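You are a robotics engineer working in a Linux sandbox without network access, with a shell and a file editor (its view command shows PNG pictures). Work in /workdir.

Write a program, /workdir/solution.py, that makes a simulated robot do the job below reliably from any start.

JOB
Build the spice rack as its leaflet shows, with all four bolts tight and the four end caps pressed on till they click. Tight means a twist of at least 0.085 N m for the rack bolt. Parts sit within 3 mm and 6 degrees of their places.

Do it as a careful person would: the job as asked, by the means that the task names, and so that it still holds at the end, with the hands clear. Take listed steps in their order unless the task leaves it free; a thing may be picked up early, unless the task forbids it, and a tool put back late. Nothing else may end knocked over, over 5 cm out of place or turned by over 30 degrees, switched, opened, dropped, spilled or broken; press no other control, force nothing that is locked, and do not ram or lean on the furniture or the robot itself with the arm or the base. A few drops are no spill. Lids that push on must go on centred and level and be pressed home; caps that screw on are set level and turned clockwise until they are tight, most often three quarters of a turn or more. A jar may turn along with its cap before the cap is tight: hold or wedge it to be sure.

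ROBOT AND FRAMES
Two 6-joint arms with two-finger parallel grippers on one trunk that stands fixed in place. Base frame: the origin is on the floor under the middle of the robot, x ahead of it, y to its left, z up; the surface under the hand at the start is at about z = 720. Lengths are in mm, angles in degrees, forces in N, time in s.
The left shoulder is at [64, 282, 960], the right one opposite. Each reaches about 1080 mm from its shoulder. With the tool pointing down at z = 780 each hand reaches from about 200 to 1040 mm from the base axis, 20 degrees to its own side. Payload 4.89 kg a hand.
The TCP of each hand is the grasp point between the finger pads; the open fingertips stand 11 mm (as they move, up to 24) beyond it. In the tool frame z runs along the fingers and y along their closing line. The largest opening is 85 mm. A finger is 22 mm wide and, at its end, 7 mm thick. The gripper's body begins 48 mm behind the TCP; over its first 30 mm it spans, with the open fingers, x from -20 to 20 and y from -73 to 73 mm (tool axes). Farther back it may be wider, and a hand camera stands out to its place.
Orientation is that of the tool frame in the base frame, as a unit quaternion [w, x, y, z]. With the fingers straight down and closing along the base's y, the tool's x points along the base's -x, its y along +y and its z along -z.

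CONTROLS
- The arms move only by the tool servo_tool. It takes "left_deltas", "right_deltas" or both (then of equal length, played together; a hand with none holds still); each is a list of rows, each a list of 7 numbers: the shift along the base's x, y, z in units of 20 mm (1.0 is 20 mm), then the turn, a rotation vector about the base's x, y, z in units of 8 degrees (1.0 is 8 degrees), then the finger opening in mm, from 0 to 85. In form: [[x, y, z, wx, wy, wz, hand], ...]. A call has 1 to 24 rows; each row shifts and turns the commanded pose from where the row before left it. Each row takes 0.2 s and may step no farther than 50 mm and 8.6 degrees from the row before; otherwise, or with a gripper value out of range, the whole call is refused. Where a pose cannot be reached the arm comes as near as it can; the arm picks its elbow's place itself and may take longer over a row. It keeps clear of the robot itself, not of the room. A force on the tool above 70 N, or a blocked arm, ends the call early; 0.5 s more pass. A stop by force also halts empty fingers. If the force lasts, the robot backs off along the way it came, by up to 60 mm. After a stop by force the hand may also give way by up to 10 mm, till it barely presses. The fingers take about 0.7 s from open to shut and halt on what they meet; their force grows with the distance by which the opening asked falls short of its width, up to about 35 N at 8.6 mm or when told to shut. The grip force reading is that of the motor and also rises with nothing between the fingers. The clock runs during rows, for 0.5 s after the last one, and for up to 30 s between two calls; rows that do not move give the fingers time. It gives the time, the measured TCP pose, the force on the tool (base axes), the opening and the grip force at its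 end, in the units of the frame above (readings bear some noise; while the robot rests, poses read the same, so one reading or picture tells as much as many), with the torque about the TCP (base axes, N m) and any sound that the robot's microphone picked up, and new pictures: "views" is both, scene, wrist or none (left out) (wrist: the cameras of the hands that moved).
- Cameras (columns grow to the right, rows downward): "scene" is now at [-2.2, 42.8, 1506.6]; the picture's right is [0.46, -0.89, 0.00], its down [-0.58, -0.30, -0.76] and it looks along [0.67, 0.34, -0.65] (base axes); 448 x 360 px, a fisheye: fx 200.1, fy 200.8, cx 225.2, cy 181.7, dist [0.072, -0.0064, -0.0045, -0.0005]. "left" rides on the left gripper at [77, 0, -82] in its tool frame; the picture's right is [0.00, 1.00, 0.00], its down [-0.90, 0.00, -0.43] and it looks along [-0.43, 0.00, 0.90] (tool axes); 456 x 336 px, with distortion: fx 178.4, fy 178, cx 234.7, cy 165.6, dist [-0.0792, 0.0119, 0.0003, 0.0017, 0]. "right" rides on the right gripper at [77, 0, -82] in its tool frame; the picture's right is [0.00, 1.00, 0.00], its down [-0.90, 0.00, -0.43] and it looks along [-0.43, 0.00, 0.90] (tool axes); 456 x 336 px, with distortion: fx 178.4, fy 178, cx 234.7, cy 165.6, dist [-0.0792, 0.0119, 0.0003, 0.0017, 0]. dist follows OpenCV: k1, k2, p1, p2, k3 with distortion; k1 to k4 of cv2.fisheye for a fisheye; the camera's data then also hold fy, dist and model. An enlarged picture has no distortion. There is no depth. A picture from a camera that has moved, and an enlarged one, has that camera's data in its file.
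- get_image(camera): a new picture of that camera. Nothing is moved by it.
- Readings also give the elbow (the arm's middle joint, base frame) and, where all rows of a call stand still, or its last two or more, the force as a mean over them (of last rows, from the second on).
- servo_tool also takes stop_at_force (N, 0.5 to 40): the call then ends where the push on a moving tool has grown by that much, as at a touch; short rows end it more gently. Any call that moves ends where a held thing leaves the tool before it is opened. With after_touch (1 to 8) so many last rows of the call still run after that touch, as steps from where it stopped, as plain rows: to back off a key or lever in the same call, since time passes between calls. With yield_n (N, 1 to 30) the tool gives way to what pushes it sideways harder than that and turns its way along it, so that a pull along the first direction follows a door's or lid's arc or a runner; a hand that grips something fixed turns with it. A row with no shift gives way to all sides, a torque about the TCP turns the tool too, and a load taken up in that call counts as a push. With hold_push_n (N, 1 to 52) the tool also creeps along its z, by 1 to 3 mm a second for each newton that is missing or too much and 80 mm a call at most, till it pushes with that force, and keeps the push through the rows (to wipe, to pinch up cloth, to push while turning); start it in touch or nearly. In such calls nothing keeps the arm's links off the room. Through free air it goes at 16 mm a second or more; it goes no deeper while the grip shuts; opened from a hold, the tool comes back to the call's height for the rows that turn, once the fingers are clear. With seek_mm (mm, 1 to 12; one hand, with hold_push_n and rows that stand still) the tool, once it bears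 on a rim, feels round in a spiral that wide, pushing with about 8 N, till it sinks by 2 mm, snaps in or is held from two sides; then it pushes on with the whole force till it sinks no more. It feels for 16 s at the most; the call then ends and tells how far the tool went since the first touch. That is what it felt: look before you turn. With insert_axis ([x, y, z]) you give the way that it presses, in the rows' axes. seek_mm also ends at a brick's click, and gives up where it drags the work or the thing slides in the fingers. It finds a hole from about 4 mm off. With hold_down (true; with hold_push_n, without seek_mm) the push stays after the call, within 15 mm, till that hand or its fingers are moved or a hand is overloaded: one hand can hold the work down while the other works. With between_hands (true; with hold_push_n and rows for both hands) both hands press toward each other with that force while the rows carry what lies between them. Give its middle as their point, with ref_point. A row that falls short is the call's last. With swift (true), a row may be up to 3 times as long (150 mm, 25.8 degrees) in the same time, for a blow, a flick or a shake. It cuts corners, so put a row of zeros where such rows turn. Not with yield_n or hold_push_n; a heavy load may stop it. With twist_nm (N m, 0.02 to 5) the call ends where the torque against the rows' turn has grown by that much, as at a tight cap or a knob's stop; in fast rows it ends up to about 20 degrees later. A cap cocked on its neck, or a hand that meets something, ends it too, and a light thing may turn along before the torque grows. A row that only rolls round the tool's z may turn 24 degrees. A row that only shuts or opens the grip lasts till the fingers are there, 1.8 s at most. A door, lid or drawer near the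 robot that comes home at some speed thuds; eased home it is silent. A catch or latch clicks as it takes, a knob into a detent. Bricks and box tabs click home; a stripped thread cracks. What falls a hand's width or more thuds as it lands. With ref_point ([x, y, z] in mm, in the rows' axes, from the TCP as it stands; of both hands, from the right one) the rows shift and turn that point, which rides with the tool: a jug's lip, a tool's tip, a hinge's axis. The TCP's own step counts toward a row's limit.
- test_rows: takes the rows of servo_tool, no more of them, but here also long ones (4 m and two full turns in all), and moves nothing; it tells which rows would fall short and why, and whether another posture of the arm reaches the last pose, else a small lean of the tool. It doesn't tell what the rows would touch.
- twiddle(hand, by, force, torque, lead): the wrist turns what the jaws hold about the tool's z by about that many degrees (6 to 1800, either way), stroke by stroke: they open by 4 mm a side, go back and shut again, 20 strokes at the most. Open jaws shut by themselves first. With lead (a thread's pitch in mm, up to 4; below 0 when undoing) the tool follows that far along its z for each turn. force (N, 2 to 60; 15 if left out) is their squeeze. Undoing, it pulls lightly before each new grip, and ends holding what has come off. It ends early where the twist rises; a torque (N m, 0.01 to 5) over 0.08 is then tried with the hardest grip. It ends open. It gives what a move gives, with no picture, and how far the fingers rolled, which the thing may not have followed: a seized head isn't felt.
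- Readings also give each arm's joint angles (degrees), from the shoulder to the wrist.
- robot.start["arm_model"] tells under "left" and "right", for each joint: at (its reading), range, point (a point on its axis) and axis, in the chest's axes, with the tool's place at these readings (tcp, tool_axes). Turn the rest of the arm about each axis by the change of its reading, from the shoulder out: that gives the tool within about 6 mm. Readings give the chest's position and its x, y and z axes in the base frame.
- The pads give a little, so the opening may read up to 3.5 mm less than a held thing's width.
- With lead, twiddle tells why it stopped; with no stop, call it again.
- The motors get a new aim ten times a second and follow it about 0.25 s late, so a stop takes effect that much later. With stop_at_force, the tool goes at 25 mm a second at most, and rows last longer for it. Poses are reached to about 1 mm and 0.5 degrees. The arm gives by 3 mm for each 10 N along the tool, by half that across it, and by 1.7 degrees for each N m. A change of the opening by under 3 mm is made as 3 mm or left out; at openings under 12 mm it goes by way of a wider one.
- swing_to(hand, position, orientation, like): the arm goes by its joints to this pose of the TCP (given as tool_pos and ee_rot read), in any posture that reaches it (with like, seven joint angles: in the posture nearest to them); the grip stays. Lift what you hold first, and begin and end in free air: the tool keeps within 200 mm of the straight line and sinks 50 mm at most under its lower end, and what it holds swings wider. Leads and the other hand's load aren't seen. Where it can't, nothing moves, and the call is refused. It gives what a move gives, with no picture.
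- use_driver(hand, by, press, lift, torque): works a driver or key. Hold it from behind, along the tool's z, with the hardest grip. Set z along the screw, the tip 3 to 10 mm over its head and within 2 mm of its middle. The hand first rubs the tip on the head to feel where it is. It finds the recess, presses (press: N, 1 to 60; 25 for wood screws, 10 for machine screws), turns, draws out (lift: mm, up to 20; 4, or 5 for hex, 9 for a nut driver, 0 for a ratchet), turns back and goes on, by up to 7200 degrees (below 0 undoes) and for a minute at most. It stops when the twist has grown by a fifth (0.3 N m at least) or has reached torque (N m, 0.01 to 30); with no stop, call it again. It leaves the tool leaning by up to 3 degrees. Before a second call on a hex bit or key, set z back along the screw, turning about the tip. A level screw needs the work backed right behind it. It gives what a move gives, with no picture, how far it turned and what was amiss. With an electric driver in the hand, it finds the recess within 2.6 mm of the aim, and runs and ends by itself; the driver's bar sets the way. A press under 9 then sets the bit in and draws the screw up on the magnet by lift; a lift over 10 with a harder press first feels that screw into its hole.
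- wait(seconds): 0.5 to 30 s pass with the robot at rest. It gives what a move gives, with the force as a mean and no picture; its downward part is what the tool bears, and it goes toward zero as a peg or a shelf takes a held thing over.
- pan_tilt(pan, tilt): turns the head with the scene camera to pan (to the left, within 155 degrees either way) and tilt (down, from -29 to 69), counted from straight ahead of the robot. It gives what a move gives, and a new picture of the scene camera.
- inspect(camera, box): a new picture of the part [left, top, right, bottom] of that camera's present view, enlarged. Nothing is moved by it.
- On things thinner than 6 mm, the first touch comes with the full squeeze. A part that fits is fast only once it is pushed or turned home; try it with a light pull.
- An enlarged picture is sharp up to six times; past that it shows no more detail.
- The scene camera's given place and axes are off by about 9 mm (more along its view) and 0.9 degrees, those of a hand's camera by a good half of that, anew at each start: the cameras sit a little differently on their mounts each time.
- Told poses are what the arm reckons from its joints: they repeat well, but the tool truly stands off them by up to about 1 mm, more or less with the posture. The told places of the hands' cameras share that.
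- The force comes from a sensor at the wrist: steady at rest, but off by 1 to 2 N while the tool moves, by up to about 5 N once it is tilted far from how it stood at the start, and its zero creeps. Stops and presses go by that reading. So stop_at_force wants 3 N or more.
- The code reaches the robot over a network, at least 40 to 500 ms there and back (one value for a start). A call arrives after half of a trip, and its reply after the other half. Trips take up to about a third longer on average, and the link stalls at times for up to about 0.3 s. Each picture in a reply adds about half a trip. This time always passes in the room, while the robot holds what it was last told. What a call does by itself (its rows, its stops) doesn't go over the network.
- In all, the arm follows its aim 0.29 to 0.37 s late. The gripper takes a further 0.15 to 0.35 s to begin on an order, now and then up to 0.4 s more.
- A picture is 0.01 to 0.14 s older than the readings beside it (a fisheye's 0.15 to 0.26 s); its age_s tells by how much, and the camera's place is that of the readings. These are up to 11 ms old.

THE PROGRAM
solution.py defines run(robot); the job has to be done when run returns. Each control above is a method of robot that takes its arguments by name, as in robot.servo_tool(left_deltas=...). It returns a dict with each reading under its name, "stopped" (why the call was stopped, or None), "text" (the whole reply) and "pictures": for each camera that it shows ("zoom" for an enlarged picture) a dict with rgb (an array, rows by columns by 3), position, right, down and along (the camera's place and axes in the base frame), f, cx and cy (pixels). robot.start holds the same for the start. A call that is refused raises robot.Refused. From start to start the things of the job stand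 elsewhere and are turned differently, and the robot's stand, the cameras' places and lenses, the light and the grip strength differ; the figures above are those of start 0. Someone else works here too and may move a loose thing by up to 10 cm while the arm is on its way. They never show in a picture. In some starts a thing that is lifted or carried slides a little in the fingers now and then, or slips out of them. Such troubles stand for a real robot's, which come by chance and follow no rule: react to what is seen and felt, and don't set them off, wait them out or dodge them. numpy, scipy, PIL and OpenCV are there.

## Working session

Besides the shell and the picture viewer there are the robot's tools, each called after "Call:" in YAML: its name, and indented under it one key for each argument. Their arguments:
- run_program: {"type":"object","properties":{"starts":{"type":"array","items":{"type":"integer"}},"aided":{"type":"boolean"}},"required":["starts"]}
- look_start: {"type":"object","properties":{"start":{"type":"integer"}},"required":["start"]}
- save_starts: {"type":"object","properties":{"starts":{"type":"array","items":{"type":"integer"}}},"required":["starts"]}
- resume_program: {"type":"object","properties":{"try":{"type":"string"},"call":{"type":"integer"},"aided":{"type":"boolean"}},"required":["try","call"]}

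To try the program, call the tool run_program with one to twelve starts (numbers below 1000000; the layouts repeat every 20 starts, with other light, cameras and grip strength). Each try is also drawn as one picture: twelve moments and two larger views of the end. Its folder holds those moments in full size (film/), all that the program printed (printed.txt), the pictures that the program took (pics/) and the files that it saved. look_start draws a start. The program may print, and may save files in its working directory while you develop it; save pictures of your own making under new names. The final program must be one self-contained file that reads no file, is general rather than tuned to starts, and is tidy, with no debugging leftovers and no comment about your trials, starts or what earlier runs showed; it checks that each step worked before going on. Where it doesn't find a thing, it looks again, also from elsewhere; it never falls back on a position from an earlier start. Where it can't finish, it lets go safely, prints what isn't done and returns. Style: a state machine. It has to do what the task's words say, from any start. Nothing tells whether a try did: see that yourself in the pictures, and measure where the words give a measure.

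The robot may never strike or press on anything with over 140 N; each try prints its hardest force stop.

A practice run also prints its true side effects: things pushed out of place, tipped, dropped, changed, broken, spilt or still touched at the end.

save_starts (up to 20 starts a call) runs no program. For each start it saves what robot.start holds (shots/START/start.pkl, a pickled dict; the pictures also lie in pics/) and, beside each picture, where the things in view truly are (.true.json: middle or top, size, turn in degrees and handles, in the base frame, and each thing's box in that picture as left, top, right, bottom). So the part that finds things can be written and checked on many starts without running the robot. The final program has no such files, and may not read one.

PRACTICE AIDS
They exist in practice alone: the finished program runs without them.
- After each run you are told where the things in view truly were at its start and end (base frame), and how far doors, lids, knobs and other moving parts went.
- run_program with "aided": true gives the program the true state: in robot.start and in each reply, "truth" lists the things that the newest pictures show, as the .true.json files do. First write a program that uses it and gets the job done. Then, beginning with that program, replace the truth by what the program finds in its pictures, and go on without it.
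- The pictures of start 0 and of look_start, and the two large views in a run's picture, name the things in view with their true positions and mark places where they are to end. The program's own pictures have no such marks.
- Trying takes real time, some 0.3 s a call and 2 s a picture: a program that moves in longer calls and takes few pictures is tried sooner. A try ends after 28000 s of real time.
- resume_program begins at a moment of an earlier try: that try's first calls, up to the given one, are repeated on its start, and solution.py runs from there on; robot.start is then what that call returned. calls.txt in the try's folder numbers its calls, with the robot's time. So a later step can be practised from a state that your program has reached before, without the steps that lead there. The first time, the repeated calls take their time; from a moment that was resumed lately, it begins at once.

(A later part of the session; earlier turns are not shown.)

```bash
cd /workdir && cat src/1_geometry.py src/2_pictures.py
```

```text
import functools
import itertools
import math
import re
from dataclasses import dataclass, field, replace

import cv2
import numpy as np
from scipy.optimize import least_squares
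from scipy.spatial.transform import Rotation

BOARD_HEIGHT = 735.0


class Trouble(Exception):
    """A step did not work; the text says what was seen or felt."""


class Slipped(Trouble):
    """The thing in the fingers has left them."""


# ---------------------------------------------------------------- geometry

def turn(vector):
    """Rotation matrix of a rotation vector in degrees."""
    return Rotation.from_rotvec(vector, degrees=True).as_matrix()


def turn_vector(matrix):
    return Rotation.from_matrix(matrix).as_rotvec(degrees=True)


def wrap(angle, period=360.0):
    return (angle + period / 2) % period - period / 2


def apart(a, b):
    """Level distance of two points."""
    return math.hypot(a[0] - b[0], a[1] - b[1])


class Pose:
    """A rigid placement: a @ b chains two of them, a(points) maps points."""

    def __init__(self, pos=(0, 0, 0), rot=None, yaw=0.0):
        self.pos = np.array(pos, float)
        self.rot = turn([0, 0, yaw]) if rot is None else np.array(rot, float)

    def __matmul__(self, other):
        return Pose(self(other.pos), self.rot @ other.rot)

    def __call__(self, points):
        return np.asarray(points, float) @ self.rot.T + self.pos

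    def inverse(self):
        return Pose(-self.rot.T @ self.pos, self.rot.T)

    def shifted(self, x=0.0, y=0.0, z=0.0):
        """Moved along the base axes."""
        return Pose(self.pos + (x, y, z), self.rot)

    def at_height(self, z):
        return Pose((self.pos[0], self.pos[1], z), self.rot)

    def turned(self, pivot, vector):
        """Turned about a point by a rotation vector in the base axes."""
        return Pose(pivot, turn(vector)) @ self.shifted(*-np.asarray(pivot))

    @property
    def heading(self):
        """Heading of the x axis."""
        return math.degrees(math.atan2(self.rot[1, 0], self.rot[0, 0]))

    @property
    def yaw(self):
        """Heading of the y axis, counted from the base's y."""
        return math.degrees(math.atan2(-self.rot[0, 1], self.rot[1, 1]))

    @property
    def tilt(self):
        """How far the z axis is from pointing straight down."""
        return math.degrees(math.acos(np.clip(-self.rot[2, 2], -1, 1)))


def nudge(values):
    """The small pose of three shifts and three turns."""
    return Pose(values[:3], turn(values[3:]))


DOWN = Pose(rot=np.diag([-1.0, 1.0, -1.0]))


def hand_at(x, y, z, yaw=0.0):
    """The tool pointing straight down."""
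    return Pose((x, y, z), yaw=yaw) @ DOWN


def tips_at(x, y, z, lean=0.0):
    """The tool with its shut fingertips at this point, leaning about the fingers' closing line."""
    return Pose((x, y, z), turn([0, -lean, 0])) @ hand_at(0, 0, tip_reach(0))


def tip_reach(opening):
    """How far the fingertips stand beyond the TCP."""
    return float(np.interp(opening, [0, 20, 40, 60, 75, 85], [24, 24, 22.7, 19.3, 15.2, 11]))


def block(x, y, z):
    """Corners of a box; each argument is a half width or a pair of limits."""
    limits = [(-v, v) if np.isscalar(v) else v for v in (x, y, z)]
    return np.array(list(itertools.product(*limits)), float)


def lattice(box, spacing):
    """Points that fill a box."""
    axes = [np.linspace(low, high, math.ceil((high - low) / spacing) + 1) for low, high in zip(box[0], box[-1])]
    return np.array(list(itertools.product(*axes)))


def circles(*sections):
    """Corners of a round piece along z, from pairs of radius and height."""
    angles = np.linspace(0, 2 * math.pi, 28, endpoint=False)
    return np.concatenate([np.stack([r * np.cos(angles), r * np.sin(angles), z + 0 * angles], 1) for r, z in sections])


def rounded(half_x, half_y, height, radius):
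    """Corners of a box with rounded edges that hangs from z = 0."""
    ball = np.array([v for v in itertools.product((-1, 0, 1), repeat=3) if any(v)], float)
    ball *= radius / np.linalg.norm(ball, axis=1, keepdims=True)
    core = block(half_x - radius, half_y - radius, (radius - height, -radius))
    return (core[:, None] + ball).reshape(-1, 3)


# ---------------------------------------------------------------- pictures

def camera_pose(picture):
    return Pose(picture["position"], np.stack([picture[k] for k in ("right", "down", "along")], 1))


class View:
    """An undistorted picture with its camera, corrected by the measured mounting error."""

    def __init__(self, picture, level, mount=np.zeros(6)):
        self.picture = picture
        self.camera = camera_pose(picture).shifted(z=-level) @ nudge(mount)
        self.f = picture["f"]
        self.centre = np.array([picture["cx"], picture["cy"]]) - 0.5
        self.size = np.array(picture["rgb"].shape[1::-1])
        self.channels = {}

    def project(self, points):
        local = (np.asarray(points, float) - self.camera.pos) @ self.camera.rot
        return self.centre + self.f * local[..., :2] / np.maximum(local[..., 2:], 1.0)

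    def on_level(self, pixels, z):
        """Where the rays of these pixels meet the level z."""
        flat = (np.asarray(pixels, float) - self.centre) / self.f
        rays = np.concatenate([flat, np.ones_like(flat[..., :1])], -1) @ self.camera.rot.T
        return self.camera.pos + rays * ((z - self.camera.pos[2]) / rays[..., 2:])

    def shows(self, points, margin=4):
        pixels = self.project(points)
        return np.all((pixels > margin) & (pixels < self.size - 1 - margin), -1)

    def channel(self, name):
        """One number a pixel that is high on light, wooden, teal or glinting things."""
        if not self.channels:
            r, g, b = np.moveaxis(np.sqrt(self.picture["rgb"].astype(np.float32) + 8) / 16, 2, 0)
            light = (r + g + b) / 3
            glints = cv2.GaussianBlur(np.abs(light - cv2.GaussianBlur(light, (0, 0), 2)), (0, 0), 1.5)
            self.channels = {"light": light, "wood": 2 * (r - b), "teal": g + b - 2 * r, "glint": 4 * glints}
        return self.channels[name]

    def at(self, name, pixels):
        return cv2.remap(self.channel(name), pixels.astype(np.float32), None, cv2.INTER_LINEAR,
                         borderMode=cv2.BORDER_REPLICATE)

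    def sample(self, name, points):
        """The channel at these points; its median where they are out of the picture."""
        return np.where(self.shows(points, 0), self.at(name, self.project(points)), np.median(self.channel(name)))


def plane_grid(half_x, half_y, cell):
    """Points of the plane z = 0: rows run along x, columns along y."""
    nx, ny = int(round(half_x / cell)), int(round(half_y / cell))
    x, y = np.mgrid[-nx:nx + 1, -ny:ny + 1] * cell
    return np.stack([x, y, np.zeros_like(x)], -1)


def likeness(image, pattern, window, floor=0.02):
    """Correlation (-1 to 1) of a pattern within its window, damped where the image is flat."""
    weight = (window / window.sum()).astype(np.float32)
    pattern = pattern - (pattern * weight).sum()
    pattern = (pattern * weight / math.sqrt((pattern ** 2 * weight).sum())).astype(np.float32)
    image = image - image.mean()
    mean = cv2.matchTemplate(image, weight, cv2.TM_CCORR)
    spread = cv2.matchTemplate(image * image, weight, cv2.TM_CCORR) - mean ** 2
    return cv2.matchTemplate(image, pattern, cv2.TM_CCORR) / np.sqrt(np.maximum(spread, 0) + floor ** 2)


def peak(scores):
    """Offset of the highest score from the middle, in cells, and the score."""
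    index = np.array(np.unravel_index(scores.argmax(), scores.shape))
    offset = index - (np.array(scores.shape) - 1) / 2
    for axis, step in enumerate(np.eye(2, dtype=int)):
        if 0 < index[axis] < scores.shape[axis] - 1:
            low, top, high = (scores[tuple(index + k * step)] for k in (-1, 0, 1))
            offset[axis] += (low - high) / min(2 * (low - 2 * top + high), -1e-9)
    return offset, float(scores.max())


class Solid:
    """A convex piece that is higher (sign 1) or lower (-1) in a channel than what lies behind it."""

    def __init__(self, corners, channel, sign=1):
        self.corners, self.channel, self.sign = np.array(corners, float), channel, sign

    def outline(self, view, pose):
        """Points of the outline in the piece's frame, their pixels and their inward normals in the picture."""
        pixels = view.project(pose(self.corners))
        starts = cv2.convexHull(pixels.astype(np.float32), returnPoints=False).ravel()
        ends = np.roll(starts, -1)
        sides = self.corners[ends] - self.corners[starts]
        counts = np.clip(np.linalg.norm(sides, axis=1) / 1.2, 1, 28).astype(int)
        side = np.repeat(np.arange(len(sides)), counts)
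        shares = np.concatenate([(np.arange(count) + 0.5) / count for count in counts])
        points = self.corners[starts][side] + shares[:, None] * sides[side]
        normals = (pixels[ends] - pixels[starts])[side, ::-1] * (-1, 1)
        return points, view.project(pose(points)), normals / np.linalg.norm(normals, axis=1, keepdims=True)

    def contrast(self, view, pixels, normals, width):
        """The step across the outline at these pixels; on glinting steel any step in colour counts."""
        def step(name):
            return sum(np.sign(offset) / 2 * view.at(name, pixels + offset * width * normals)
                       for offset in (-1, -0.4, 0.4, 1))

        return np.hypot(step("light"), step("wood")) if self.channel == "glint" else self.sign * step(self.channel)


def disc(x, y, z, radius, sign):
    return Solid(circles((radius, z)) + (x, y, 0), "light", sign)


def corners_of(solids):
    return np.concatenate([solid.corners for solid in solids])


def middle_of(solids):
    corners = corners_of(solids)
    return (corners.min(0) + corners.max(0)) / 2


def search_pattern(view, solids, guess, reach, turns):
    """Poses on the guess's level at which the picture is like the solids seen from above, with scores, best first."""
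    cell = 0.5 if reach <= 45 else 1.0
    middle = guess(middle_of(solids))
    pieces = [(guess(solid.corners) - middle) / cell for solid in solids]
    span = np.linalg.norm(np.concatenate(pieces)[:, :2], axis=1).max()
    rim, count, first = round(3.5 / cell), round(reach / cell), solids[0]
    half = math.ceil(span) + rim
    image = first.sign * view.sample(first.channel, middle + plane_grid(half + count, half + count, 1) * cell)
    best, angles = np.full((2, 2 * count + 1, 2 * count + 1), -1.0)
    for angle in np.linspace(-turns, turns, 2 * math.ceil(math.radians(turns) * span / 2) + 1):
        pattern = np.zeros((2 * half + 1, 2 * half + 1), np.uint8)
        for solid, piece in zip(solids, pieces):
            hull = cv2.convexHull(np.rint((Pose(yaw=angle)(piece)[:, 1::-1] + half) * 16).astype(np.int32))
            cv2.fillConvexPoly(pattern, hull, 255 * (solid.sign == first.sign), cv2.LINE_8, 4)
        window = cv2.dilate(pattern, cv2.getStructuringElement(cv2.MORPH_ELLIPSE, (2 * rim + 1, 2 * rim + 1)))
        scores = likeness(image, pattern, window > 0)
        angles[scores > best] = angle
        best = np.maximum(best, scores)
    found = []
    for _ in range(6):
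        i, j = np.unravel_index(best.argmax(), best.shape)
        pose = guess.turned(middle, (0, 0, angles[i, j])).shifted((i - count) * cell, (j - count) * cell)
        found.append((pose, float(best[i, j])))
        cv2.circle(best, (int(j), int(i)), int(12 / cell), -1.0, -1)
    return found


def edges_of(view, solids, pose):
    """For each solid, those points of its outline that the picture shows and no like solid covers."""
    outlines = [solid.outline(view, pose) for solid in solids]
    for solid, (points, pixels, normals) in zip(solids, outlines):
        free = view.shows(pose(points))
        for other, (_, rim, inward) in zip(solids, outlines):
            if other is not solid and other.sign == solid.sign:
                free &= ((pixels - 2 * normals) @ inward.T < (rim * inward).sum(1)).any(1)
        if free.any():
            yield solid, points[free], pixels[free], normals[free]


@dataclass
class Fit:
    pose: Pose
    share: float = 0.0    # of the outline that lies on edges
    score: float = 0.0


def fit_outline(views, solids, guess, reach):
    """The pose near the guess at which the outlines of the solids lie on edges in the pictures.

    reach gives how far to search, for three shifts and three turns in level axes with x along the part.
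    """
    axes = Pose(guess(middle_of(solids)), yaw=guess.heading)
    local = axes.inverse() @ guess
    levers = [np.linalg.norm(np.delete(local(corners_of(solids)), k, 1), axis=1).max() for k in range(3)]
    free = np.flatnonzero(reach)
    unit = np.r_[1, 1, 1, np.degrees(1 / np.array(levers))][free]
    reach = np.array(reach, float)[free]
    values, step, fit = np.zeros(6), 1.2, Fit(guess)
    while np.prod(2 * (counts := np.ceil(reach / unit / step)) + 1) > 9000:
        step *= 1.15
    while step > 0.03:
        trials = np.stack(np.meshgrid(*(np.arange(-n, n + 1) for n in counts)), -1).reshape(-1, len(free)) * step * unit
        nudged = [axes @ nudge(values + 0.1 * np.eye(6)[k]) @ local for k in free]
        steps = []
        for view in views:
            for solid, points, pixels, normals in edges_of(view, solids, fit.pose):
                slopes = np.array([view.project(pose(points)) - pixels for pose in nudged]) / 0.1
                scale = view.f / np.linalg.norm(fit.pose(points) - view.camera.pos, axis=1, keepdims=True)
                width = np.maximum(1.3 * max(step, 0.3) * scale, 1.5)
                steps.append(solid.contrast(view, pixels + np.tensordot(trials, slopes, 1), normals, width))
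        if not steps:
            return Fit(guess)
        steps = np.concatenate(steps, 1)
        scores = np.arcsinh(steps / 0.05).mean(1)
        best = np.argmax(scores - 0.03 * (((values[free] + trials) / reach) ** 2).sum(1))
        values[free] += trials[best]
        fit = Fit(axes @ nudge(values) @ local, float((steps[best] > 0.03).mean()), float(scores[best]))
        step, counts = step / 1.7, np.full(len(free), 3 if len(free) < 4 else 2 if len(free) < 6 else 1)
    return fit


class Spot:
    """A round mark: between two radii it is higher (sign 1) or lower (-1) in a channel than around."""

    def __init__(self, channel, sign, inner, outer, window):
        self.channel, self.sign = channel, sign
        self.inner, self.outer, self.window = inner, outer, window

    def solids(self, marks):
        edges = [(self.outer, self.sign), (self.inner, -self.sign)]
        return [Solid(circles((radius, 0)) + mark, self.channel, sign)
                for mark in marks for radius, sign in edges if radius]

    def find(self, view, pose, reach):
        """The mark's middle, within reach of the pose in its xy plane, or None."""
        if not view.shows(pose(plane_grid(self.outer, self.outer, self.outer))).all():
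            return None
        cell = 0.25
        radius = np.linalg.norm(plane_grid(self.window, self.window, cell), axis=-1)
        pattern = np.clip((self.outer - radius) / cell + 0.5, 0, 1)
        if self.inner:
            pattern *= np.clip((radius - self.inner) / cell + 0.5, 0, 1)
        image = view.sample(self.channel, pose(plane_grid(reach + self.window, reach + self.window, cell)))
        offset, score = peak(likeness(image, self.sign * pattern, radius <= self.window))
        if score < 0.55 or np.abs(offset).max() * cell > reach - 0.2:
            return None
        return pose([*offset * cell, 0])

    def sightings(self, view, marks, pose, reach=2.0):
        """Pairs of a mark and where it is seen, for the marks that are seen."""
        seen = [(mark, self.find(view, pose @ Pose(mark), reach)) for mark in marks]
        return [(np.array(mark, float), point) for mark, point in seen if point is not None]


def fit_marks(pairs, pose):
    """The pose, shifted and turned on its level, that lays the marks on their sightings, and the mean miss."""
    marks, points = (np.array(side) for side in zip(*pairs))

    def misses(v):
        return ((pose @ Pose((v[0], v[1], 0), yaw=v[2]))(marks) - points)[:, :2].ravel()

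    v = least_squares(lambda v: np.r_[misses(v), 0.01 * v], np.zeros(3), loss="soft_l1", f_scale=0.3).x
    return pose @ Pose((v[0], v[1], 0), yaw=v[2]), float(np.sqrt(np.mean(misses(v) ** 2)))
```

```bash
cd /workdir && cat src/3_arms.py src/dev.py src/drops.py /tmp/sc.py src/notight.py
```

```text
# ---------------------------------------------------------------- arms

class Links:
    """The lengths of an arm, taken from its model, to tell how far it has to stretch."""

    def __init__(self, start, side):
        model = start["arm_model"][side]
        point, axis, tcp = np.array(model["point"]), np.array(model["axis"]), np.array(model["tcp"])
        across = axis[1]

        def in_plane(v):
            return float(np.linalg.norm(v - across * (v @ across)))

        self.shoulder = point[0] + start["chest position"]
        self.span = in_plane(point[3] - point[1]) + in_plane(point[4] - point[3])
        self.offset = float((point[5] - point[0]) @ across)
        self.wrist = abs(float((tcp - point[5]) @ axis[5]))
        self.hand = abs(float((tcp - point[5]) @ axis[6]))

    def wrist_joints(self, pose):
        """The middles of the three wrist joints at this tool pose, from the hand back."""
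        centre = pose((0, 0, -self.hand))
        x, y, _ = centre - self.shoulder
        pan = math.atan2(y, x) - math.asin(self.offset / max(math.hypot(x, y), abs(self.offset)))
        across = np.array([-math.sin(pan), math.cos(pan), 0])
        forward = np.cross(pose.rot[:, 2], across)
        bend = centre - self.wrist * forward / np.linalg.norm(forward)
        return np.array([centre, bend, bend - self.offset * across])

    def slack(self, pose):
        """How many mm the arm could stretch beyond this tool pose."""
        return self.span - float(np.linalg.norm(self.wrist_joints(pose)[-1] - self.shoulder))


@functools.cache
def hand_points(opening):
    """Points on the outside of the hand in the tool frame; those behind the fingers stand off a little."""
    half = opening / 2
    back, along_x, along_y = np.array([
        (0, 11, half + 7), (7, 11, half + 7), (8, 11, half + 13.5), (38, 11, half + 13.5), (45, 16, half + 30),
        (65, 23, 50 + opening / 4), (95, 26, 71 + opening / 10), (115, 34, 71), (135, 46, 51), (220, 55, 55)]).T
    points = []
    for depth in (0, 4, 7, *range(8, 220, 6)):
        x, y = np.interp(depth, back, along_x), np.interp(depth, back, along_y)
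        z = tip_reach(opening) - depth
        across = np.linspace(half if depth < 45 else 0, y, 3 if depth < 45 else 7)
        for side in (-1, 1):
            points += [(u, side * y, z) for u in np.linspace(-x, x, 5)]
            points += [(u, side * v, z) for u in (-x, x) for v in across[:-1]]
    camera = itertools.product(np.linspace(30, 105, 7), np.linspace(-28, 28, 5), (-68, -90, -112))
    return np.array([*points, *camera])


class Arm:
    """One arm with its gripper and camera. Heights count from the kit's board, as this arm feels it."""

    def __init__(self, robot, side):
        self.robot, self.side = robot, side
        self.reply = robot.start
        self.links = Links(robot.start, side)
        self.lens = robot.start["pictures"][side]
        self.level = BOARD_HEIGHT
        self.mount = np.zeros(6)
        self.calibrated = False
        self.clicks = 0
        self.camera = self.pose.inverse() @ camera_pose(self.lens).shifted(z=-self.level)
        self.aim = self.pose
        self.grip = min(85.0, self.read("opening"))

    def read(self, name):
        return self.reply[f"{self.side}_{name}"]

    @property
    def pose(self):
        w, x, y, z = self.read("ee_rot")
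        return Pose(self.read("tool_pos"), Rotation.from_quat([x, y, z, w]).as_matrix()).shifted(z=-self.level)

    def slack(self, pose):
        return self.links.slack(pose.shifted(z=self.level))

    def wrist_joints(self, pose):
        return self.links.wrist_joints(pose.shifted(z=self.level)) - (0, 0, self.level)

    def outward(self, point):
        way = (point - self.links.shoulder) * (1, 1, 0)
        return way / np.linalg.norm(way)

    def leaning(self, pose, pivot, slack=20.0):
        """The pose, leant about the pivot as far as the arm needs to reach it."""
        axis = np.cross(self.outward(pose.pos), (0, 0, 1))
        for angle in range(0, 41, 2):
            leant = pose.turned(pivot, axis * angle)
            if self.slack(leant) >= slack:
                return leant
        raise Trouble(f"the {self.side} arm does not reach {np.round(pose.pos)}")

    def drawn_in(self, pose):
        """The pose, drawn toward the shoulder as far as the arm needs to reach it."""
        while self.slack(pose) < 3:
            pose = pose.shifted(*-4 * self.outward(pose.pos))
        return pose

    def play(self, poses, **options):
        """Go through these poses, one a row. Gives the reason of a stop, or None."""
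        for first in range(0, len(poses), 24):
            rows = []
            for pose in poses[first:first + 24]:
                rows.append([*(pose.pos - self.aim.pos) / 20, *turn_vector(pose.rot @ self.aim.rot.T) / 8, self.grip])
                self.aim = pose
            self.reply = self.robot.servo_tool(**{f"{self.side}_deltas": np.array(rows).tolist()}, **options)
            self.clicks += bool(re.search("heard:.*(snap|click)", self.reply["text"]))
            if stop := self.reply["stopped"]:
                self.aim = self.pose
                if "left the tool" in stop:
                    raise Slipped("the part left the fingers")
                return stop
        return None

    def line(self, targets, step):
        """Poses along straight lines; the wrist turns through yaw 0, never through 180."""
        poses, last = [], self.aim
        for target in targets:
            ends = [np.r_[p.pos, p.yaw, turn_vector(hand_at(0, 0, 0, p.yaw).rot.T @ p.rot)] for p in (last, target)]
            change = ends[1] - ends[0]
            turning = abs(change[3]) + np.linalg.norm(change[4:])
            count = max(1, math.ceil(np.linalg.norm(change[:3]) / step), math.ceil(turning / 8))
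            for k in range(1, count + 1):
                v = ends[0] + change * k / count
                poses.append(self.drawn_in(Pose(v[:3], hand_at(0, 0, 0, v[3]).rot @ turn(v[4:]))))
            last = target
        return poses

    def move(self, *targets, step=40.0):
        """A move through free air."""
        for _ in range(2):
            poses = self.line(targets, step)
            if stop := self.play(poses + poses[-1:]):
                raise Trouble(f"a move was cut short: {stop}")
            if np.linalg.norm(self.pose.pos - targets[-1].pos) < 3:
                return
            self.aim, targets = self.pose, targets[-1:]
        raise Trouble(f"the {self.side} arm did not get to {np.round(targets[-1].pos)}")

    def travel(self, target, height):
        """Up to the height, across and down to the target."""
        above = [self.drawn_in(p.at_height(height)) for p in (self.aim, target) if p.pos[2] < height - 1]
        self.move(*above, target)

    def settle(self, target, within=0.4, lever=0.0):
        """Come down to the target anew till the readings agree; the arm ignores very small orders."""
        trim = np.zeros(3)
        for _ in range(4):
            miss = (target.pos - self.pose.pos) * (1, 1, 0)
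            twist = math.radians(abs(wrap(target.yaw - self.pose.yaw)))
            if np.linalg.norm(miss) <= within and twist * lever <= 1.3 * within:
                break
            trim += 0.5 * miss
            aim = target.shifted(*trim)
            self.move(Pose(aim.pos + (0, 0, 3), turn([0, 0, 1.2 if lever else 0]) @ aim.rot), aim)

        self.grip = opening
        self.play([self.aim])
        return self.read("opening")

    def feel_down(self, z, force=4.0, step=1.5):
        """Go slowly down to this height; true if something pushed back by that force on the way."""
        return self.play(self.line([self.aim.at_height(z)], step), stop_at_force=force) is not None

    def twiddle(self, **options):
        self.reply = self.robot.twiddle(hand=self.side, **options)
        self.aim, self.grip = self.pose, min(85.0, self.read("opening"))
        return self.reply

    def look(self, points, margin):
        """An enlarged picture of the region around these points."""
        around = np.reshape(points, (-1, 1, 3)) + plane_grid(margin, margin, margin).reshape(-1, 3)
        local = (self.pose @ self.camera @ nudge(self.mount)).inverse()(around.reshape(-1, 3))
        flat = np.clip(local[:, :2] / np.maximum(local[:, 2:], 1.0), -1.6, 1.6)
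        r2, (k1, k2) = (flat ** 2).sum(1, keepdims=True), self.lens["dist"][:2]
        pixels = (self.lens["cx"], self.lens["cy"]) + self.lens["f"] * flat * (1 + k1 * r2 + k2 * r2 ** 2)
        size = np.array(self.lens["rgb"].shape[1::-1])
        low, high = np.clip(pixels.min(0), 0, size), np.clip(pixels.max(0), 0, size)
        extent = size * np.clip(((high - low) / size).max(), 1 / 6, 1)
        low = np.clip((low + high - extent) / 2, 0, size - extent)
        box = [int(round(v)) for v in (*low, *(low + extent))]
        return View(self.robot.inspect(camera=self.side, box=box)["pictures"]["zoom"], self.level, self.mount)




# ================================================================ development wrapper (never in the final file)
import pickle, time as _time, os, traceback
np.set_printoptions(precision=2, suppress=True, linewidth=200)
_LOG = open('log.txt', 'w')
_S = {'time': 0, 'truth': [], 'n': 0, 'b': None, 'state': '', 'pic': 0, 'marks': ''}
_NAMES = {'slat': 'bamboo slat', 'side frame': 'side frame', 'upper shelf': 'upper shelf', 'bolt': 'rack bolt', 'guard rod': 'guard rod', 'end cap': 'end cap'}
_MID = {'slat': -7, 'side frame': -42, 'upper shelf': 3.3, 'bolt': -8.5, 'guard rod': 0, 'end cap': -9.3}
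def log(*a): print('%4.0f #%d' % (_S['time'], _S['n']), *a, file=_LOG, flush=True)
def fmt(p): return '%s h%.2f' % (p.pos, p.heading) if p is not None else 'None'
def tru(kind, pose):
    c = pose((0, 0, _MID[kind.name])) + (0, 0, 735)
    ts = [t for t in _S['truth'] if t['name'] == _NAMES[kind.name]]
    if not ts: return ''
    t = min(ts, key=lambda t: np.linalg.norm(np.array(t['centre']) - c))
    return 'T-d %s yaw %s tilt %s' % (np.round(np.array(t['centre']) - c, 1), t['yaw'], t['tilt'])
class _Robot:
    def __init__(s, r): s.r = r; s.start = r.start; s.Refused = r.Refused
    def __getattr__(s, name):
        f = getattr(s.r, name)
        def call(**k):
            rep = f(**k); _S['n'] += 1
            _S['time'] = rep.get('time', _S['time'])
            if rep.get('truth') and name == 'inspect': _S['truth'] = rep['truth']
            if 'heard' in rep.get('text', ''): log('   ', [l for l in rep['text'].split('\n') if 'heard' in l])
            if name == 'twiddle': log('    twiddle', rep['fingers rolled'], rep['strokes'], rep['stopped'], rep[k['hand'] + '_tool_pos'], rep[k['hand'] + '_ft_force'])
            elif rep.get('stopped') and 'as much as was asked' not in rep['stopped']: log('    STOP', rep['stopped'][:150])
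            if name == 'inspect':
                _S['pic'] += 1; rep['pictures']['zoom']['n'] = _S['pic']
            return rep
        return call
def _wrap(cls, name, after):
    f = getattr(cls, name)
    def g(self, *a, **k):
        before = self.held if cls is Builder else None
        r = f(self, *a, **k); after(self, r, a, before); return r
    g.__name__ = name
    setattr(cls, name, g)
_fo = fit_outline
_REC = []
def _pr(p): return (p.pos, p.rot)
def fit_outline(views, solids, guess, reach):
    r = _fo(views, solids, guess, reach); _S['fit'] = r
    b = _S['b']; kind = b.job.kind
    rest = next((k for k, x in enumerate(kind.rests) if x.outline is solids), None)
    _REC.append(dict(pics=[v.picture['n'] for v in views], state=_S['state'], kind=kind.name, rest=rest, cams=[_pr(v.camera) for v in views], guess=_pr(guess), reach=reach, fit=_pr(r.pose), share=r.share, score=r.score, truth=tru(kind, r.pose)))
    if len(views) > 1: _S.setdefault('fits', []).append((r.score, r.share, rest))
    return r
_fm = fit_marks
def fit_marks(pairs, pose):
    r = _fm(pairs, pose); _S['marks'] = 'n%d miss %.2f' % (len(pairs), r[1]); return r
_fb = find_board
def find_board(view):
    r = _fb(view); log('board', fmt(r[0]), '%.2f' % r[1]); return r
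_sp = search_pattern
def search_pattern(view, solids, guess, reach, turns):
    r = _sp(view, solids, guess, reach, turns)
    if _S['state'] != 'calibrate': log('      pattern p%d r%d' % (view.picture['n'], reach), *('%.2f%s' % (s, p.pos[:2].round()) for p, s in r[:3 if reach > 30 else 1]))
    return r
_wrap(Builder, 'survey_rack', lambda s, r, a, b: log('  rack', r, fmt(s.bench.rack), _S['marks'], 'tilt %.0f' % s.arm.pose.tilt))
_wrap(Builder, 'measure', lambda s, r, a, b: log('  measure', a[0].name, 'p%d' % _S['pic'], fmt(a[2].inverse() @ r.pose), 'share %.2f' % r.share, tru(a[0], r.pose)))
_wrap(Builder, 'check_hold', lambda s, r, a, b: log('  hold', 'p%d' % _S['pic'], (b.inverse() @ s.held).pos, 'share %.2f' % _S['fit'].share, 'raw', (b.inverse() @ s.arm.pose.inverse() @ _S['fit'].pose).pos, tru(s.job.kind, s.arm.pose @ s.held)))
def _examined(s, r, a, b):
    best = {}
    for sc, sh, rest in sorted(_S.pop('fits', [])): best[rest] = '%.2f/%.2f' % (sc, sh)
    p = a[0]
    log('  examine p%d' % _S['pic'], r, best, *((fmt(p.pose), 'rest', p.kind.rests.index(p.rest), 'tilt %.1f' % (180 - p.pose.tilt), tru(p.kind, p.pose)) if r else (a[2].pos,)), 'cpu %.0f' % _time.process_time())
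_wrap(Builder, 'examine', _examined)
_wrap(Builder, 'touch', lambda s, r, a, b: log('  touch %.2f' % r))
_wrap(Builder, 'calibrate', lambda s, r, a, b: log('  mount', s.arm.side, s.arm.mount, 'level %.2f' % s.arm.level, fmt(s.bench.board)))
def _planned(s, r, a, b):
    p = s.plan
    if not p: return log('  no plan')
    log('  plan', p.arm.side, 'o%d c%d' % (p.grasp.opening, p.grasp.cost), *('y%.0f t%.0f s%.0f' % (t.yaw, t.tilt, p.arm.slack(t)) for t in (p.start @ p.grasp.tool, p.goal @ p.grasp.tool)), *(('rest', p.part.kind.rests.index(p.rest), fmt(p.goal)) if p.rest else ()), 'cpu %.0f' % _time.process_time())
_wrap(Builder, 'find_part', _planned)
def _feel(s, r, a, b):
    if _S['state'] in ('insert', 'set_down', 'drag'):
        log('    feel', r, 'gap %.1f' % (s.pose.pos[2] - a[0] - 3), 'o', s.read('opening'), 'F', s.read('ft_force'), 'T', s.read('torque'))
_wrap(Arm, 'feel_down', _feel)
def _settled(s, r, a, b):
    if _S['state'] == 'insert': log('    settled', (s.pose.pos - a[0].pos)[:2], '%.2f' % wrap(s.pose.yaw - a[0].yaw))
_wrap(Arm, 'settle', _settled)
def run(robot):
    r = _Robot(robot)
    b = _S['b'] = Builder(r)
    state = b.find_kit
    try:
        if 'SETUP' in globals(): state = SETUP(b) or state
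        while state:
            _S['state'] = state.__name__
            if state.__name__ == 'next_job' and b.jobs:
                log('JOB', b.job.action, b.job.kind.name, b.job.seat.pos, 'attempt', b.attempts + 1)
                if 'STOP_AT' in globals() and STOP_AT(b): break
            if state.__name__ in ('drag', 'find_missing', 'find_lost', 'set_down', 'finish'): log(' ', state.__name__)
            try:
                state = (HOOK(b, state) if 'HOOK' in globals() else None) or state
                _S['state'] = state.__name__
                state = state()
            except (Trouble, robot.Refused) as trouble:
                log('TROUBLE in', _S['state'], trouble)
                if isinstance(trouble, Slipped): log('    at', fmt(b.arm.pose), 'from', b.plan.start.pos, 'to', b.plan.goal.pos)
                state = b.after_trouble(trouble)
    except Exception:
        log(traceback.format_exc()); raise
    finally:
        pickle.dump(_REC, open('rec.pkl', 'wb'))
        log('END jobs left', len(b.jobs), 'cpu %.0f' % _time.process_time())

# scenario: (kind, stock index, lift, shift xy, turn vector in base axes)
def SETUP(b):
    b.find_kit(); b.use(b.arms[0]); b.attempts = 1; _S['state'] = 'calibrate'; b.calibrate()
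    b.survey_rack()
    key = (round(b.bench.board.pos[0] / 50 - .2) * 50 + 10, round(b.bench.board.pos[1] / 50 + .4) * 50 - 20)
    sc = SCENARIOS[key]; log('scenario', key)
    if any(s[0] in (BOLT, CAP, ROD) for s in sc):
        b.use(b.arms[1]); b.attempts = 1; b.calibrate()
    first = b.jobs[0]; b.jobs = []
    for s in sc:
        part = [p for p in b.bench.parts if p.kind is s[0]][s[1]]
        j = Job('fit', s[0], b.bench.rack.inverse() @ part.home, first.spot, first.marks); j.part, j.drop = part, s[2:]
        b.jobs.append(j)
    b.survey_rack = lambda: True
    b.check_hold = lambda: None
    def check_seat():
        p = next(p for p in b.bench.parts if p.seat is b.job.seat)
        f = b.measure(p.kind, p.kind.rests[0].outline, b.seat, 5)
        p.seat, p.state, p.pose, p.rest = None, 'stock', b.seat, p.kind.rests[0]
        return b.job_done
    b.check_seat = check_seat
    nj = b.next_job
    def next_job():
        b.arms[1].calibrated, was = True, b.arms[1].calibrated
        try: return nj()
        finally: b.arms[1].calibrated = was
    b.next_job = next_job
    return b.next_job
def HOOK(b, state):
    if state.__name__ == 'choose_way' and not b.bench.loose(b.job.kind, 'astray'):
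        j = b.job
        if j.part.state == 'lost': return b.job_done
        b.plan = b.bench.choose_plan({j.part: j.part.pose}, b.seat, b.ready_arms())
        if b.plan:
            b.use(b.plan.arm); return b.find_part
    if state.__name__ == 'finish' and len(b.jobs) > 1: return b.job_done
    if state.__name__ == 'carry' and b.job.drop:
        (lift, shift, vec), a = b.job.drop, b.arm; b.job.drop = None
        t = (b.plan.start @ b.plan.grasp.tool).shifted(z=lift)
        a.move(t.shifted(z=max(0, 60 - lift)), t.shifted(*shift, z=max(0, 60 - lift)).turned(t.shifted(*shift).pos, vec), t.shifted(*shift).turned(t.shifted(*shift).pos, vec))
        a.set_grip(85. if b.job.kind is SHELF else 50.)
        b.robot.wait(seconds=1.5)
        raise Slipped('dropped on purpose')
SCENARIOS = {
 (610, -20): [(BOLT, 1, 110, (8, 25), (0, 0, 0)), (CAP, 1, 40, (0, 45), (0, 55, 0)), (CAP, 2, 130, (10, 12), (20, 30, 0)), (BOLT, 2, 130, (12, 3), (0, 10, 0)), (ROD, 0, 60, (10, 25), (0, 0, 8))],
 (660, -20): [(SLAT, 0, 100, (20, 10), (0, 0, 12)), (SHELF, 0, 90, (25, 15), (0, 0, 5)), (SLAT, 1, 50, (0, 0), (0, 40, 0)), (FRAME, 1, 40, (0, 30), (-12, 0, 0))],
}

def SETUP(b):
    b.jobs = [j for j in b.jobs if j.action != 'tighten']
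    for j in b.jobs:
        if j.spot is HEAD: j.marks = [(x, y, z + 5.6) for x, y, z in j.marks]
```

```bash
cd /workdir && wc -l runs/027_start17/log.txt && awk '$1>=440' runs/027_start17/log.txt | cut -c1-210 | head -190
```

```text
444 runs/027_start17/log.txt
 446 #247   measure upper shelf p102 [-0.38 -0.31  0.  ] h0.06 share 1.00 T-d [-0.5  0.3 -0.3] yaw -90.0 tilt 0
 446 #247 JOB fit slat [-129.  295.   20.] attempt 1
 450 #249   measure slat p103 [0.   0.26 0.  ] h-0.02 share 1.00 T-d [-0.1 -0.2  0. ] yaw -90.0 tilt 0
 450 #249   plan left o27 c0 y90 t0 s437 y90 t0 s437 cpu 73
 470 #258 TROUBLE in carry dropped on purpose
 470 #258     at [531.6 268.5  86.6] h-90.31 from [531.07 275.17  20.  ] to [531.06 275.12  20.  ]
 473 #260 JOB fit slat [-129.  295.   20.] attempt 2
 473 #260   find_missing
 478 #262   measure slat p104 [ 0.38  0.03 -0.  ] h-0.02 share 1.00 T-d [-0.2 -0.5  0. ] yaw -90.0 tilt 0
 480 #264   measure slat p105 [ 0.22 -0.43 -0.  ] h-0.03 share 1.00 T-d [-0.5 -0.4  0. ] yaw -90.0 tilt 0
 482 #266       pattern p106 r16 0.76[533. 268.]
 482 #266       pattern p106 r16 0.88[539. 268.]
 492 #272   examine p109 True {0: '0.85/0.42', 1: '2.09/0.99'} [538.72 273.22  15.14] h88.48 rest 1 tilt 90.0 T-d [-0.7 -0.4 -0.1] yaw -92.0 tilt 90 cpu 75
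 492 #272 JOB fit slat [-129.  295.   20.] attempt 3
 496 #274   measure slat p110 [-0.15 -0.21  0.  ] h0.00 share 1.00 T-d [-0.4 -0.3  0. ] yaw -90.0 tilt 0
 496 #274   plan left o27 c0 y90 t0 s401 y90 t0 s437 cpu 75
 520 #287     settled [0.04 0.29] 0.14
 521 #288     feel True gap 17.4 o 17.9 F [0.1, -0.4, 2.3] T [0.06, -0.03, 0.03]
 525 #291     settled [-0.16  0.29] 0.14
 526 #292     feel True gap 17.4 o 17.9 F [0.2, -0.2, 1.7] T [0.05, -0.01, 0.0]
 534 #298     settled [-0.06 -0.61] -0.19
 536 #299     feel True gap 14.0 o 17.9 F [0.3, -0.4, 1.5] T [0.04, 0.03, 0.01]
 542 #303     settled [-0.06  0.29] -0.02
 544 #304     feel True gap 13.7 o 17.9 F [0.1, 0.1, 0.9] T [-0.02, 0.02, 0.03]
 550 #309     settled [0.14 0.19] 0.06
 552 #310     feel True gap 13.5 o 17.9 F [0.4, -0.1, 1.4] T [-0.02, 0.03, 0.01]
 557 #314     settled [-0.04  0.09] 0.15
 559 #315     feel True gap 13.7 o 17.9 F [0.3, -0.3, 1.5] T [0.02, 0.02, 0.01]
 566 #320     settled [-0.19 -0.11] 0.13
 568 #321     feel True gap 13.4 o 17.9 F [-0.2, 0.0, 1.8] T [-0.04, -0.07, 0.02]
 576 #327     settled [0.04 0.19] -0.18
 578 #328     feel True gap 13.2 o 17.9 F [0.3, 0.2, 1.2] T [-0.02, 0.02, 0.01]
 580 #330     settled [-0.26  0.19] -0.18
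 582 #331     feel True gap 13.6 o 17.9 F [0.4, -0.2, 1.7] T [-0.02, 0.02, 0.01]
 584 #332 TROUBLE in insert the slat does not go into its place
 591 #336     settled [-0.13  0.3 ] -0.17
 592 #337     feel True gap 13.8 o 17.9 F [0.3, 0.1, 1.1] T [-0.02, -0.01, 0.0]
 600 #343     settled [0.27 0.2 ] -0.17
 602 #344     feel True gap 13.7 o 17.9 F [0.7, -0.1, 1.6] T [0.0, 0.05, 0.01]
 606 #347     settled [0.17 0.2 ] -0.09
 608 #348     feel True gap 13.7 o 17.9 F [-0.1, -0.1, 1.6] T [0.02, -0.01, 0.0]
 610 #350     settled [-0.23 -0.2 ] -0.17
 612 #351     feel True gap 13.7 o 17.9 F [0.5, -0.3, 1.9] T [0.03, 0.08, 0.02]
 619 #356     settled [ 0.17 -0.1 ] 0.16
 621 #357     feel True gap 13.8 o 17.9 F [0.5, -0.1, 1.7] T [0.03, 0.04, 0.02]
 623 #359     settled [-0.1 -0.2] 0.01
 626 #360     feel True gap 13.7 o 17.9 F [0.2, 0.1, 1.7] T [-0.02, -0.02, 0.02]
 628 #362     settled [ 0.05 -0.2 ] -0.02
 630 #363     feel True gap 13.8 o 17.9 F [0.1, 0.1, 2.1] T [-0.01, 0.02, 0.0]
 635 #367     settled [ 0.07 -0.2 ] 0.08
 638 #368     feel True gap 13.8 o 17.9 F [0.3, -0.1, 2.1] T [-0.02, 0.02, 0.01]
 641 #371     settled [-0.13  0.3 ] -0.00
 644 #372     feel True gap 13.8 o 17.9 F [0.1, -0.2, 1.9] T [0.08, -0.03, 0.01]
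 645 #373 TROUBLE in insert the slat does not go into its place
 645 #373   set_down
 647 #374     feel True gap 31.5 o 17.9 F [0.5, 0.0, 2.3] T [0.02, 0.02, 0.02]
 650 #376 JOB fit slat [-129.  295.   20.] attempt 4
 650 #376   find_missing
 654 #378   measure slat p111 [ 8.71 -0.   -4.73] h0.00 share 0.24 T-d [ 33.7 -11.9  -0.1] yaw -117.0 tilt 90
 657 #380   measure slat p112 [-2.29 -3.53  0.  ] h-7.42 share 0.52 T-d [ 4.  -1.1  0. ] yaw -100.0 tilt 0
 658 #382   measure slat p113 [-0.94 -3.29 -0.  ] h-4.06 share 1.00 T-d [-0.4 -0.2  0. ] yaw -94.0 tilt 0
 661 #384       pattern p114 r16 0.71[570. 287.]
 661 #384       pattern p114 r16 0.57[580. 259.]
 670 #390   examine p117 False {1: '0.71/0.44', 0: '1.23/0.66'} [567.43 275.32  20.  ] cpu 77
 673 #392       pattern p118 r70 0.77[611. 272.] 0.76[569. 265.] 0.76[569. 280.]
 673 #392       pattern p118 r70 0.70[618. 271.] 0.70[568. 266.] 0.63[573. 277.]
 677 #394       pattern p119 r16 0.85[611. 273.]
 677 #394       pattern p119 r16 0.60[618. 271.]
 686 #400   examine p122 True {1: '1.18/0.66', 0: '2.02/0.93'} [610.91 272.5   19.48] h80.16 rest 0 tilt 0.2 T-d [ 0.1 -0.5  0.5] yaw -100.0 tilt 0 cpu 81
 686 #400 JOB fit slat [-129.  295.   20.] attempt 5
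 686 #400   find_missing
 689 #402   measure slat p123 [ 0.03 -0.15  0.  ] h-0.00 share 1.00 T-d [-0.1 -0.5  0.5] yaw -100.0 tilt 0
 691 #404       pattern p124 r16 0.10[525. 257.]
 691 #404       pattern p124 r16 0.09[535. 274.]
 691 #404   examine p124 False {} [538.72 273.22  15.14] cpu 82
 694 #406       pattern p125 r70 0.77[611. 272.] 0.75[569. 280.] 0.75[569. 265.]
 694 #406       pattern p125 r70 0.71[568. 267.] 0.70[618. 271.] 0.63[562. 256.]
 698 #408       pattern p126 r16 0.71[570. 286.]
 698 #408       pattern p126 r16 0.56[580. 286.]
 708 #414   examine p129 True {1: '0.81/0.48', 0: '1.33/0.71'} [568.05 275.58  37.39] h89.66 rest 0 tilt 2.0 T-d [-0.1 -2.3  0.6] yaw -90.0 tilt 0 cpu 86
 708 #414 JOB fit slat [-129.  295.   20.] attempt 6
 708 #414   find_missing
 711 #416   measure slat p130 [-0.6  -0.03 -0.02] h0.23 share 0.98 T-d [-0.1 -1.7  0.6] yaw -90.0 tilt 0
 714 #418   measure slat p131 [0.08 0.19 0.  ] h-0.04 share 1.00 T-d [ 0.1 -0.6  0.5] yaw -100.0 tilt 0
 715 #420   measure slat p132 [ 0.1  -0.15  0.  ] h0.02 share 1.00 T-d [-0.5 -0.3  0. ] yaw -94.0 tilt 0
 717 #422       pattern p133 r16 0.36[613. 275.]
 717 #422       pattern p133 r16 0.37[618. 271.]
 717 #422   examine p133 False {} [603.48 275.37  20.  ] cpu 86
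 719 #424       pattern p134 r70 0.78[611. 272.] 0.78[569. 265.] 0.77[569. 280.]
 719 #424       pattern p134 r70 0.70[568. 267.] 0.70[618. 271.] 0.65[576. 279.]
 723 #426       pattern p135 r16 0.72[570. 261.]
 723 #426       pattern p135 r16 0.57[580. 261.]
 723 #426   examine p135 False {} [569.43 265.32  20.  ] cpu 89
 726 #428       pattern p136 r16 0.84[611. 271.]
 726 #428       pattern p136 r16 0.61[619. 272.]
 726 #428   examine p136 False {} [609.43 260.32  20.  ] cpu 90
 729 #430       pattern p137 r16 0.85[611. 273.]
 729 #430       pattern p137 r16 0.62[618. 271.]
 729 #430   examine p137 False {} [613.43 284.32  20.  ] cpu 91
 731 #432       pattern p138 r70 0.71[573. 269.] 0.70[573. 282.] 0.60[561. 268.]
 731 #432       pattern p138 r70 0.68[568. 268.] 0.60[574. 279.] 0.58[562. 257.]
 736 #434       pattern p139 r16 0.71[570. 286.]
 736 #434       pattern p139 r16 0.56[580. 285.]
 736 #434   examine p139 False {} [573.07 282.11  20.  ] cpu 94
 739 #436       pattern p140 r16 0.61[560. 267.]
 739 #436       pattern p140 r16 0.72[566. 264.]
 746 #440   examine p142 False {0: '0.77/0.46', 1: '1.60/0.81'} [562.28 256.88  15.  ] cpu 95
 749 #442       pattern p143 r16 0.71[570. 285.]
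 749 #442       pattern p143 r16 0.56[580. 284.]
 749 #442   examine p143 False {} [572.07 294.11  20.  ] cpu 96
 752 #444       pattern p144 r70 0.85[643. 275.] 0.83[611. 273.] 0.73[642. 263.]
 752 #444       pattern p144 r70 0.76[649. 275.] 0.72[618. 271.] 0.59[650. 287.]
 756 #446       pattern p145 r16 0.87[643. 276.]
 756 #446       pattern p145 r16 0.62[648. 275.]
 756 #446   examine p145 False {} [642.07 263.17  20.  ] cpu 99
 758 #448       pattern p146 r16 0.86[643. 275.]
 758 #448       pattern p146 r16 0.61[648. 274.]
 758 #448   examine p146 False {} [644.07 287.17  20.  ] cpu 99
 761 #450       pattern p147 r70 0.44[573. 300.] 0.37[573. 313.] 0.31[573. 326.]
 761 #450       pattern p147 r70 0.36[585. 297.] 0.36[447. 320.] 0.29[580. 321.]
 765 #452       pattern p148 r70 0.66[645. 300.] 0.62[616. 300.] 0.58[646. 312.]
 765 #452       pattern p148 r70 0.47[651. 300.] 0.45[583. 297.] 0.44[623. 299.]
 769 #454       pattern p149 r16 0.77[644. 284.]
 769 #454       pattern p149 r16 0.52[649. 284.]
 778 #460   examine p152 False {1: '1.33/0.66', 0: '1.40/0.71'} [645.02 300.17  20.  ] cpu 106
 781 #462       pattern p153 r16 0.73[614. 284.]
 781 #462       pattern p153 r16 0.48[622. 283.]
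 790 #468   examine p156 False {1: '0.64/0.40', 0: '1.54/0.83'} [616.02 300.17  20.  ] cpu 107
 793 #470       pattern p157 r16 0.71[645. 296.]
 793 #470       pattern p157 r16 0.44[649. 296.]
 801 #476   examine p160 False {1: '0.68/0.39', 0: '0.79/0.45'} [646.02 312.17  20.  ] cpu 109
 804 #478       pattern p161 r16 0.67[616. 296.]
 804 #478       pattern p161 r16 0.40[620. 295.]
 814 #485   examine p164 False {1: '0.61/0.39', 0: '0.70/0.39'} [618.02 312.17  20.  ] cpu 111
 818 #487       pattern p165 r16 0.64[646. 308.]
 818 #487       pattern p165 r16 0.39[650. 308.]
 827 #493   examine p168 False {1: '0.64/0.32', 0: '0.65/0.36'} [647.02 324.17  20.  ] cpu 113
 830 #495       pattern p169 r16 0.58[618. 308.]
 830 #495       pattern p169 r16 0.35[622. 307.]
 840 #501   examine p172 False {1: '0.51/0.27', 0: '0.61/0.34'} [620.02 324.17  20.  ] cpu 114
 844 #503       pattern p173 r70 0.30[515. 180.] 0.28[510. 169.] 0.26[504. 157.]
 844 #503       pattern p173 r70 0.32[520. 177.] 0.30[514. 165.] 0.29[447.  46.]
 848 #505       pattern p174 r70 0.40[636. 180.] 0.36[635. 168.] 0.35[595.  40.]
 848 #505       pattern p174 r70 0.42[601.  40.] 0.37[600.  52.] 0.31[710. 138.]
 853 #507       pattern p175 r16 0.40[594.  24.]
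 853 #507       pattern p175 r16 0.48[600.  24.]
 863 #513   examine p178 False {0: '0.38/0.27', 1: '0.45/0.25'} [601.12  40.04  15.  ] cpu 121
 866 #515       pattern p179 r70 0.15[795. 249.] 0.15[809. 310.] 0.14[795. 234.]
 866 #515       pattern p179 r70 0.18[815. 311.] 0.14[801. 310.] 0.13[820. 170.]
 866 #515 TROUBLE in find_missing a slat is not found
 872 #517 JOB fit slat [-129.  295.   20.] attempt 7
 874 #519   measure slat p180 [-0.11  0.17 -0.  ] h-0.06 share 0.97 T-d [ 0.1 -1.6  0.6] yaw -90.0 tilt 0
 874 #519   plan left o27 c0 y90 t2 s401 y90 t0 s437 cpu 124
 894 #529     settled [-0.16  0.34] -0.18
 896 #530     feel True gap 14.9 o 17.9 F [0.6, -0.8, 1.0] T [0.1, 0.08, 0.01]
 901 #534     settled [-0.06  0.04] -0.02
 903 #535     feel True gap 14.6 o 17.9 F [1.0, -0.4, 1.6] T [0.07, 0.11, 0.01]
 905 #537     settled [0.34 0.04] -0.02
 907 #538     feel True gap 14.8 o 17.9 F [0.7, -0.6, 1.9] T [0.09, 0.04, 0.01]
 915 #544     settled [ 0.54 -0.26] -0.10
 917 #545     feel True gap 14.7 o 17.9 F [0.7, -0.8, 1.7] T [0.08, 0.07, 0.01]
 922 #549     settled [-0.06 -0.06] -0.02
 924 #550     feel True gap 14.6 o 17.9 F [0.8, -0.6, 2.2] T [0.07, 0.07, 0.02]
 926 #552     settled [0.07 0.04] -0.17
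 928 #553     feel True gap 14.3 o 17.9 F [0.3, -0.5, 2.4] T [0.07, 0.02, 0.03]
 932 #556     settled [ 0.3  -0.06] 0.29
 934 #557     feel True gap 14.7 o 17.9 F [0.4, -0.8, 2.4] T [0.1, 0.01, 0.02]
 942 #563     settled [ 0.24 -0.36] -0.02
 944 #564     feel True gap 13.9 o 17.9 F [0.3, -0.6, 1.1] T [0.08, 0.04, 0.03]
 947 #566     settled [0.14 0.24] -0.19
 949 #567     feel True gap 14.0 o 17.9 F [0.3, -0.2, 2.2] T [0.04, 0.03, 0.01]
 950 #568 TROUBLE in insert the slat does not go into its place
 954 #570     settled [-0.1 -0.2] 0.00
 958 #571     feel False gap -1.4 o 17.9 F [-0.7, -2.3, 6.3] T [0.34, 0.06, 0.06]
 961 #573 JOB fit slat [-129.  295.   20.] attempt 8
 961 #573   find_missing
 966 #575   measure slat p181 [-0.21  0.03 -0.  ] h0.06 share 0.99 T-d [ 0.2 -0.4  0.5] yaw -100.0 tilt 0
 968 #577   measure slat p182 [0.09 0.   0.  ] h-0.02 share 1.00 T-d [-0.5 -0.4  0. ] yaw -94.0 tilt 0
 970 #579       pattern p183 r16 0.80[569. 276.]
 970 #579       pattern p183 r16 0.58[577. 273.]
 980 #585   examine p186 True {1: '1.39/0.67', 0: '2.05/0.94'} [568.9  272.8   37.48] h89.68 rest 0 tilt 0.0 T-d [0.1 0.2 0.5] yaw -90.0 tilt 0 cpu 125
 980 #585 JOB fit slat [-129.  295.   20.] attempt 9
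 983 #587   measure slat p187 [-0.05 -0.06 -0.  ] h0.00 share 0.98 T-d [0.  0.3 0.5] yaw -90.0 tilt 0
 983 #587   plan left o27 c0 y90 t0 s396 y90 t0 s437 cpu 125
1006 #599     settled [-0.36 -0.57] -0.02
1008 #600     feel True gap 11.4 o 17.9 F [0.4, -0.9, 2.4] T [0.08, 0.05, 0.02]
1014 #605     settled [-0.06  0.23] 0.14
1016 #606     feel True gap 11.6 o 17.9 F [0.6, -0.9, 1.5] T [0.13, 0.08, 0.02]
1024 #612     settled [ 0.44 -0.07] -0.18
1026 #613     feel True gap 11.8 o 17.9 F [0.1, -0.6, 1.8] T [0.1, 0.03, 0.02]
```

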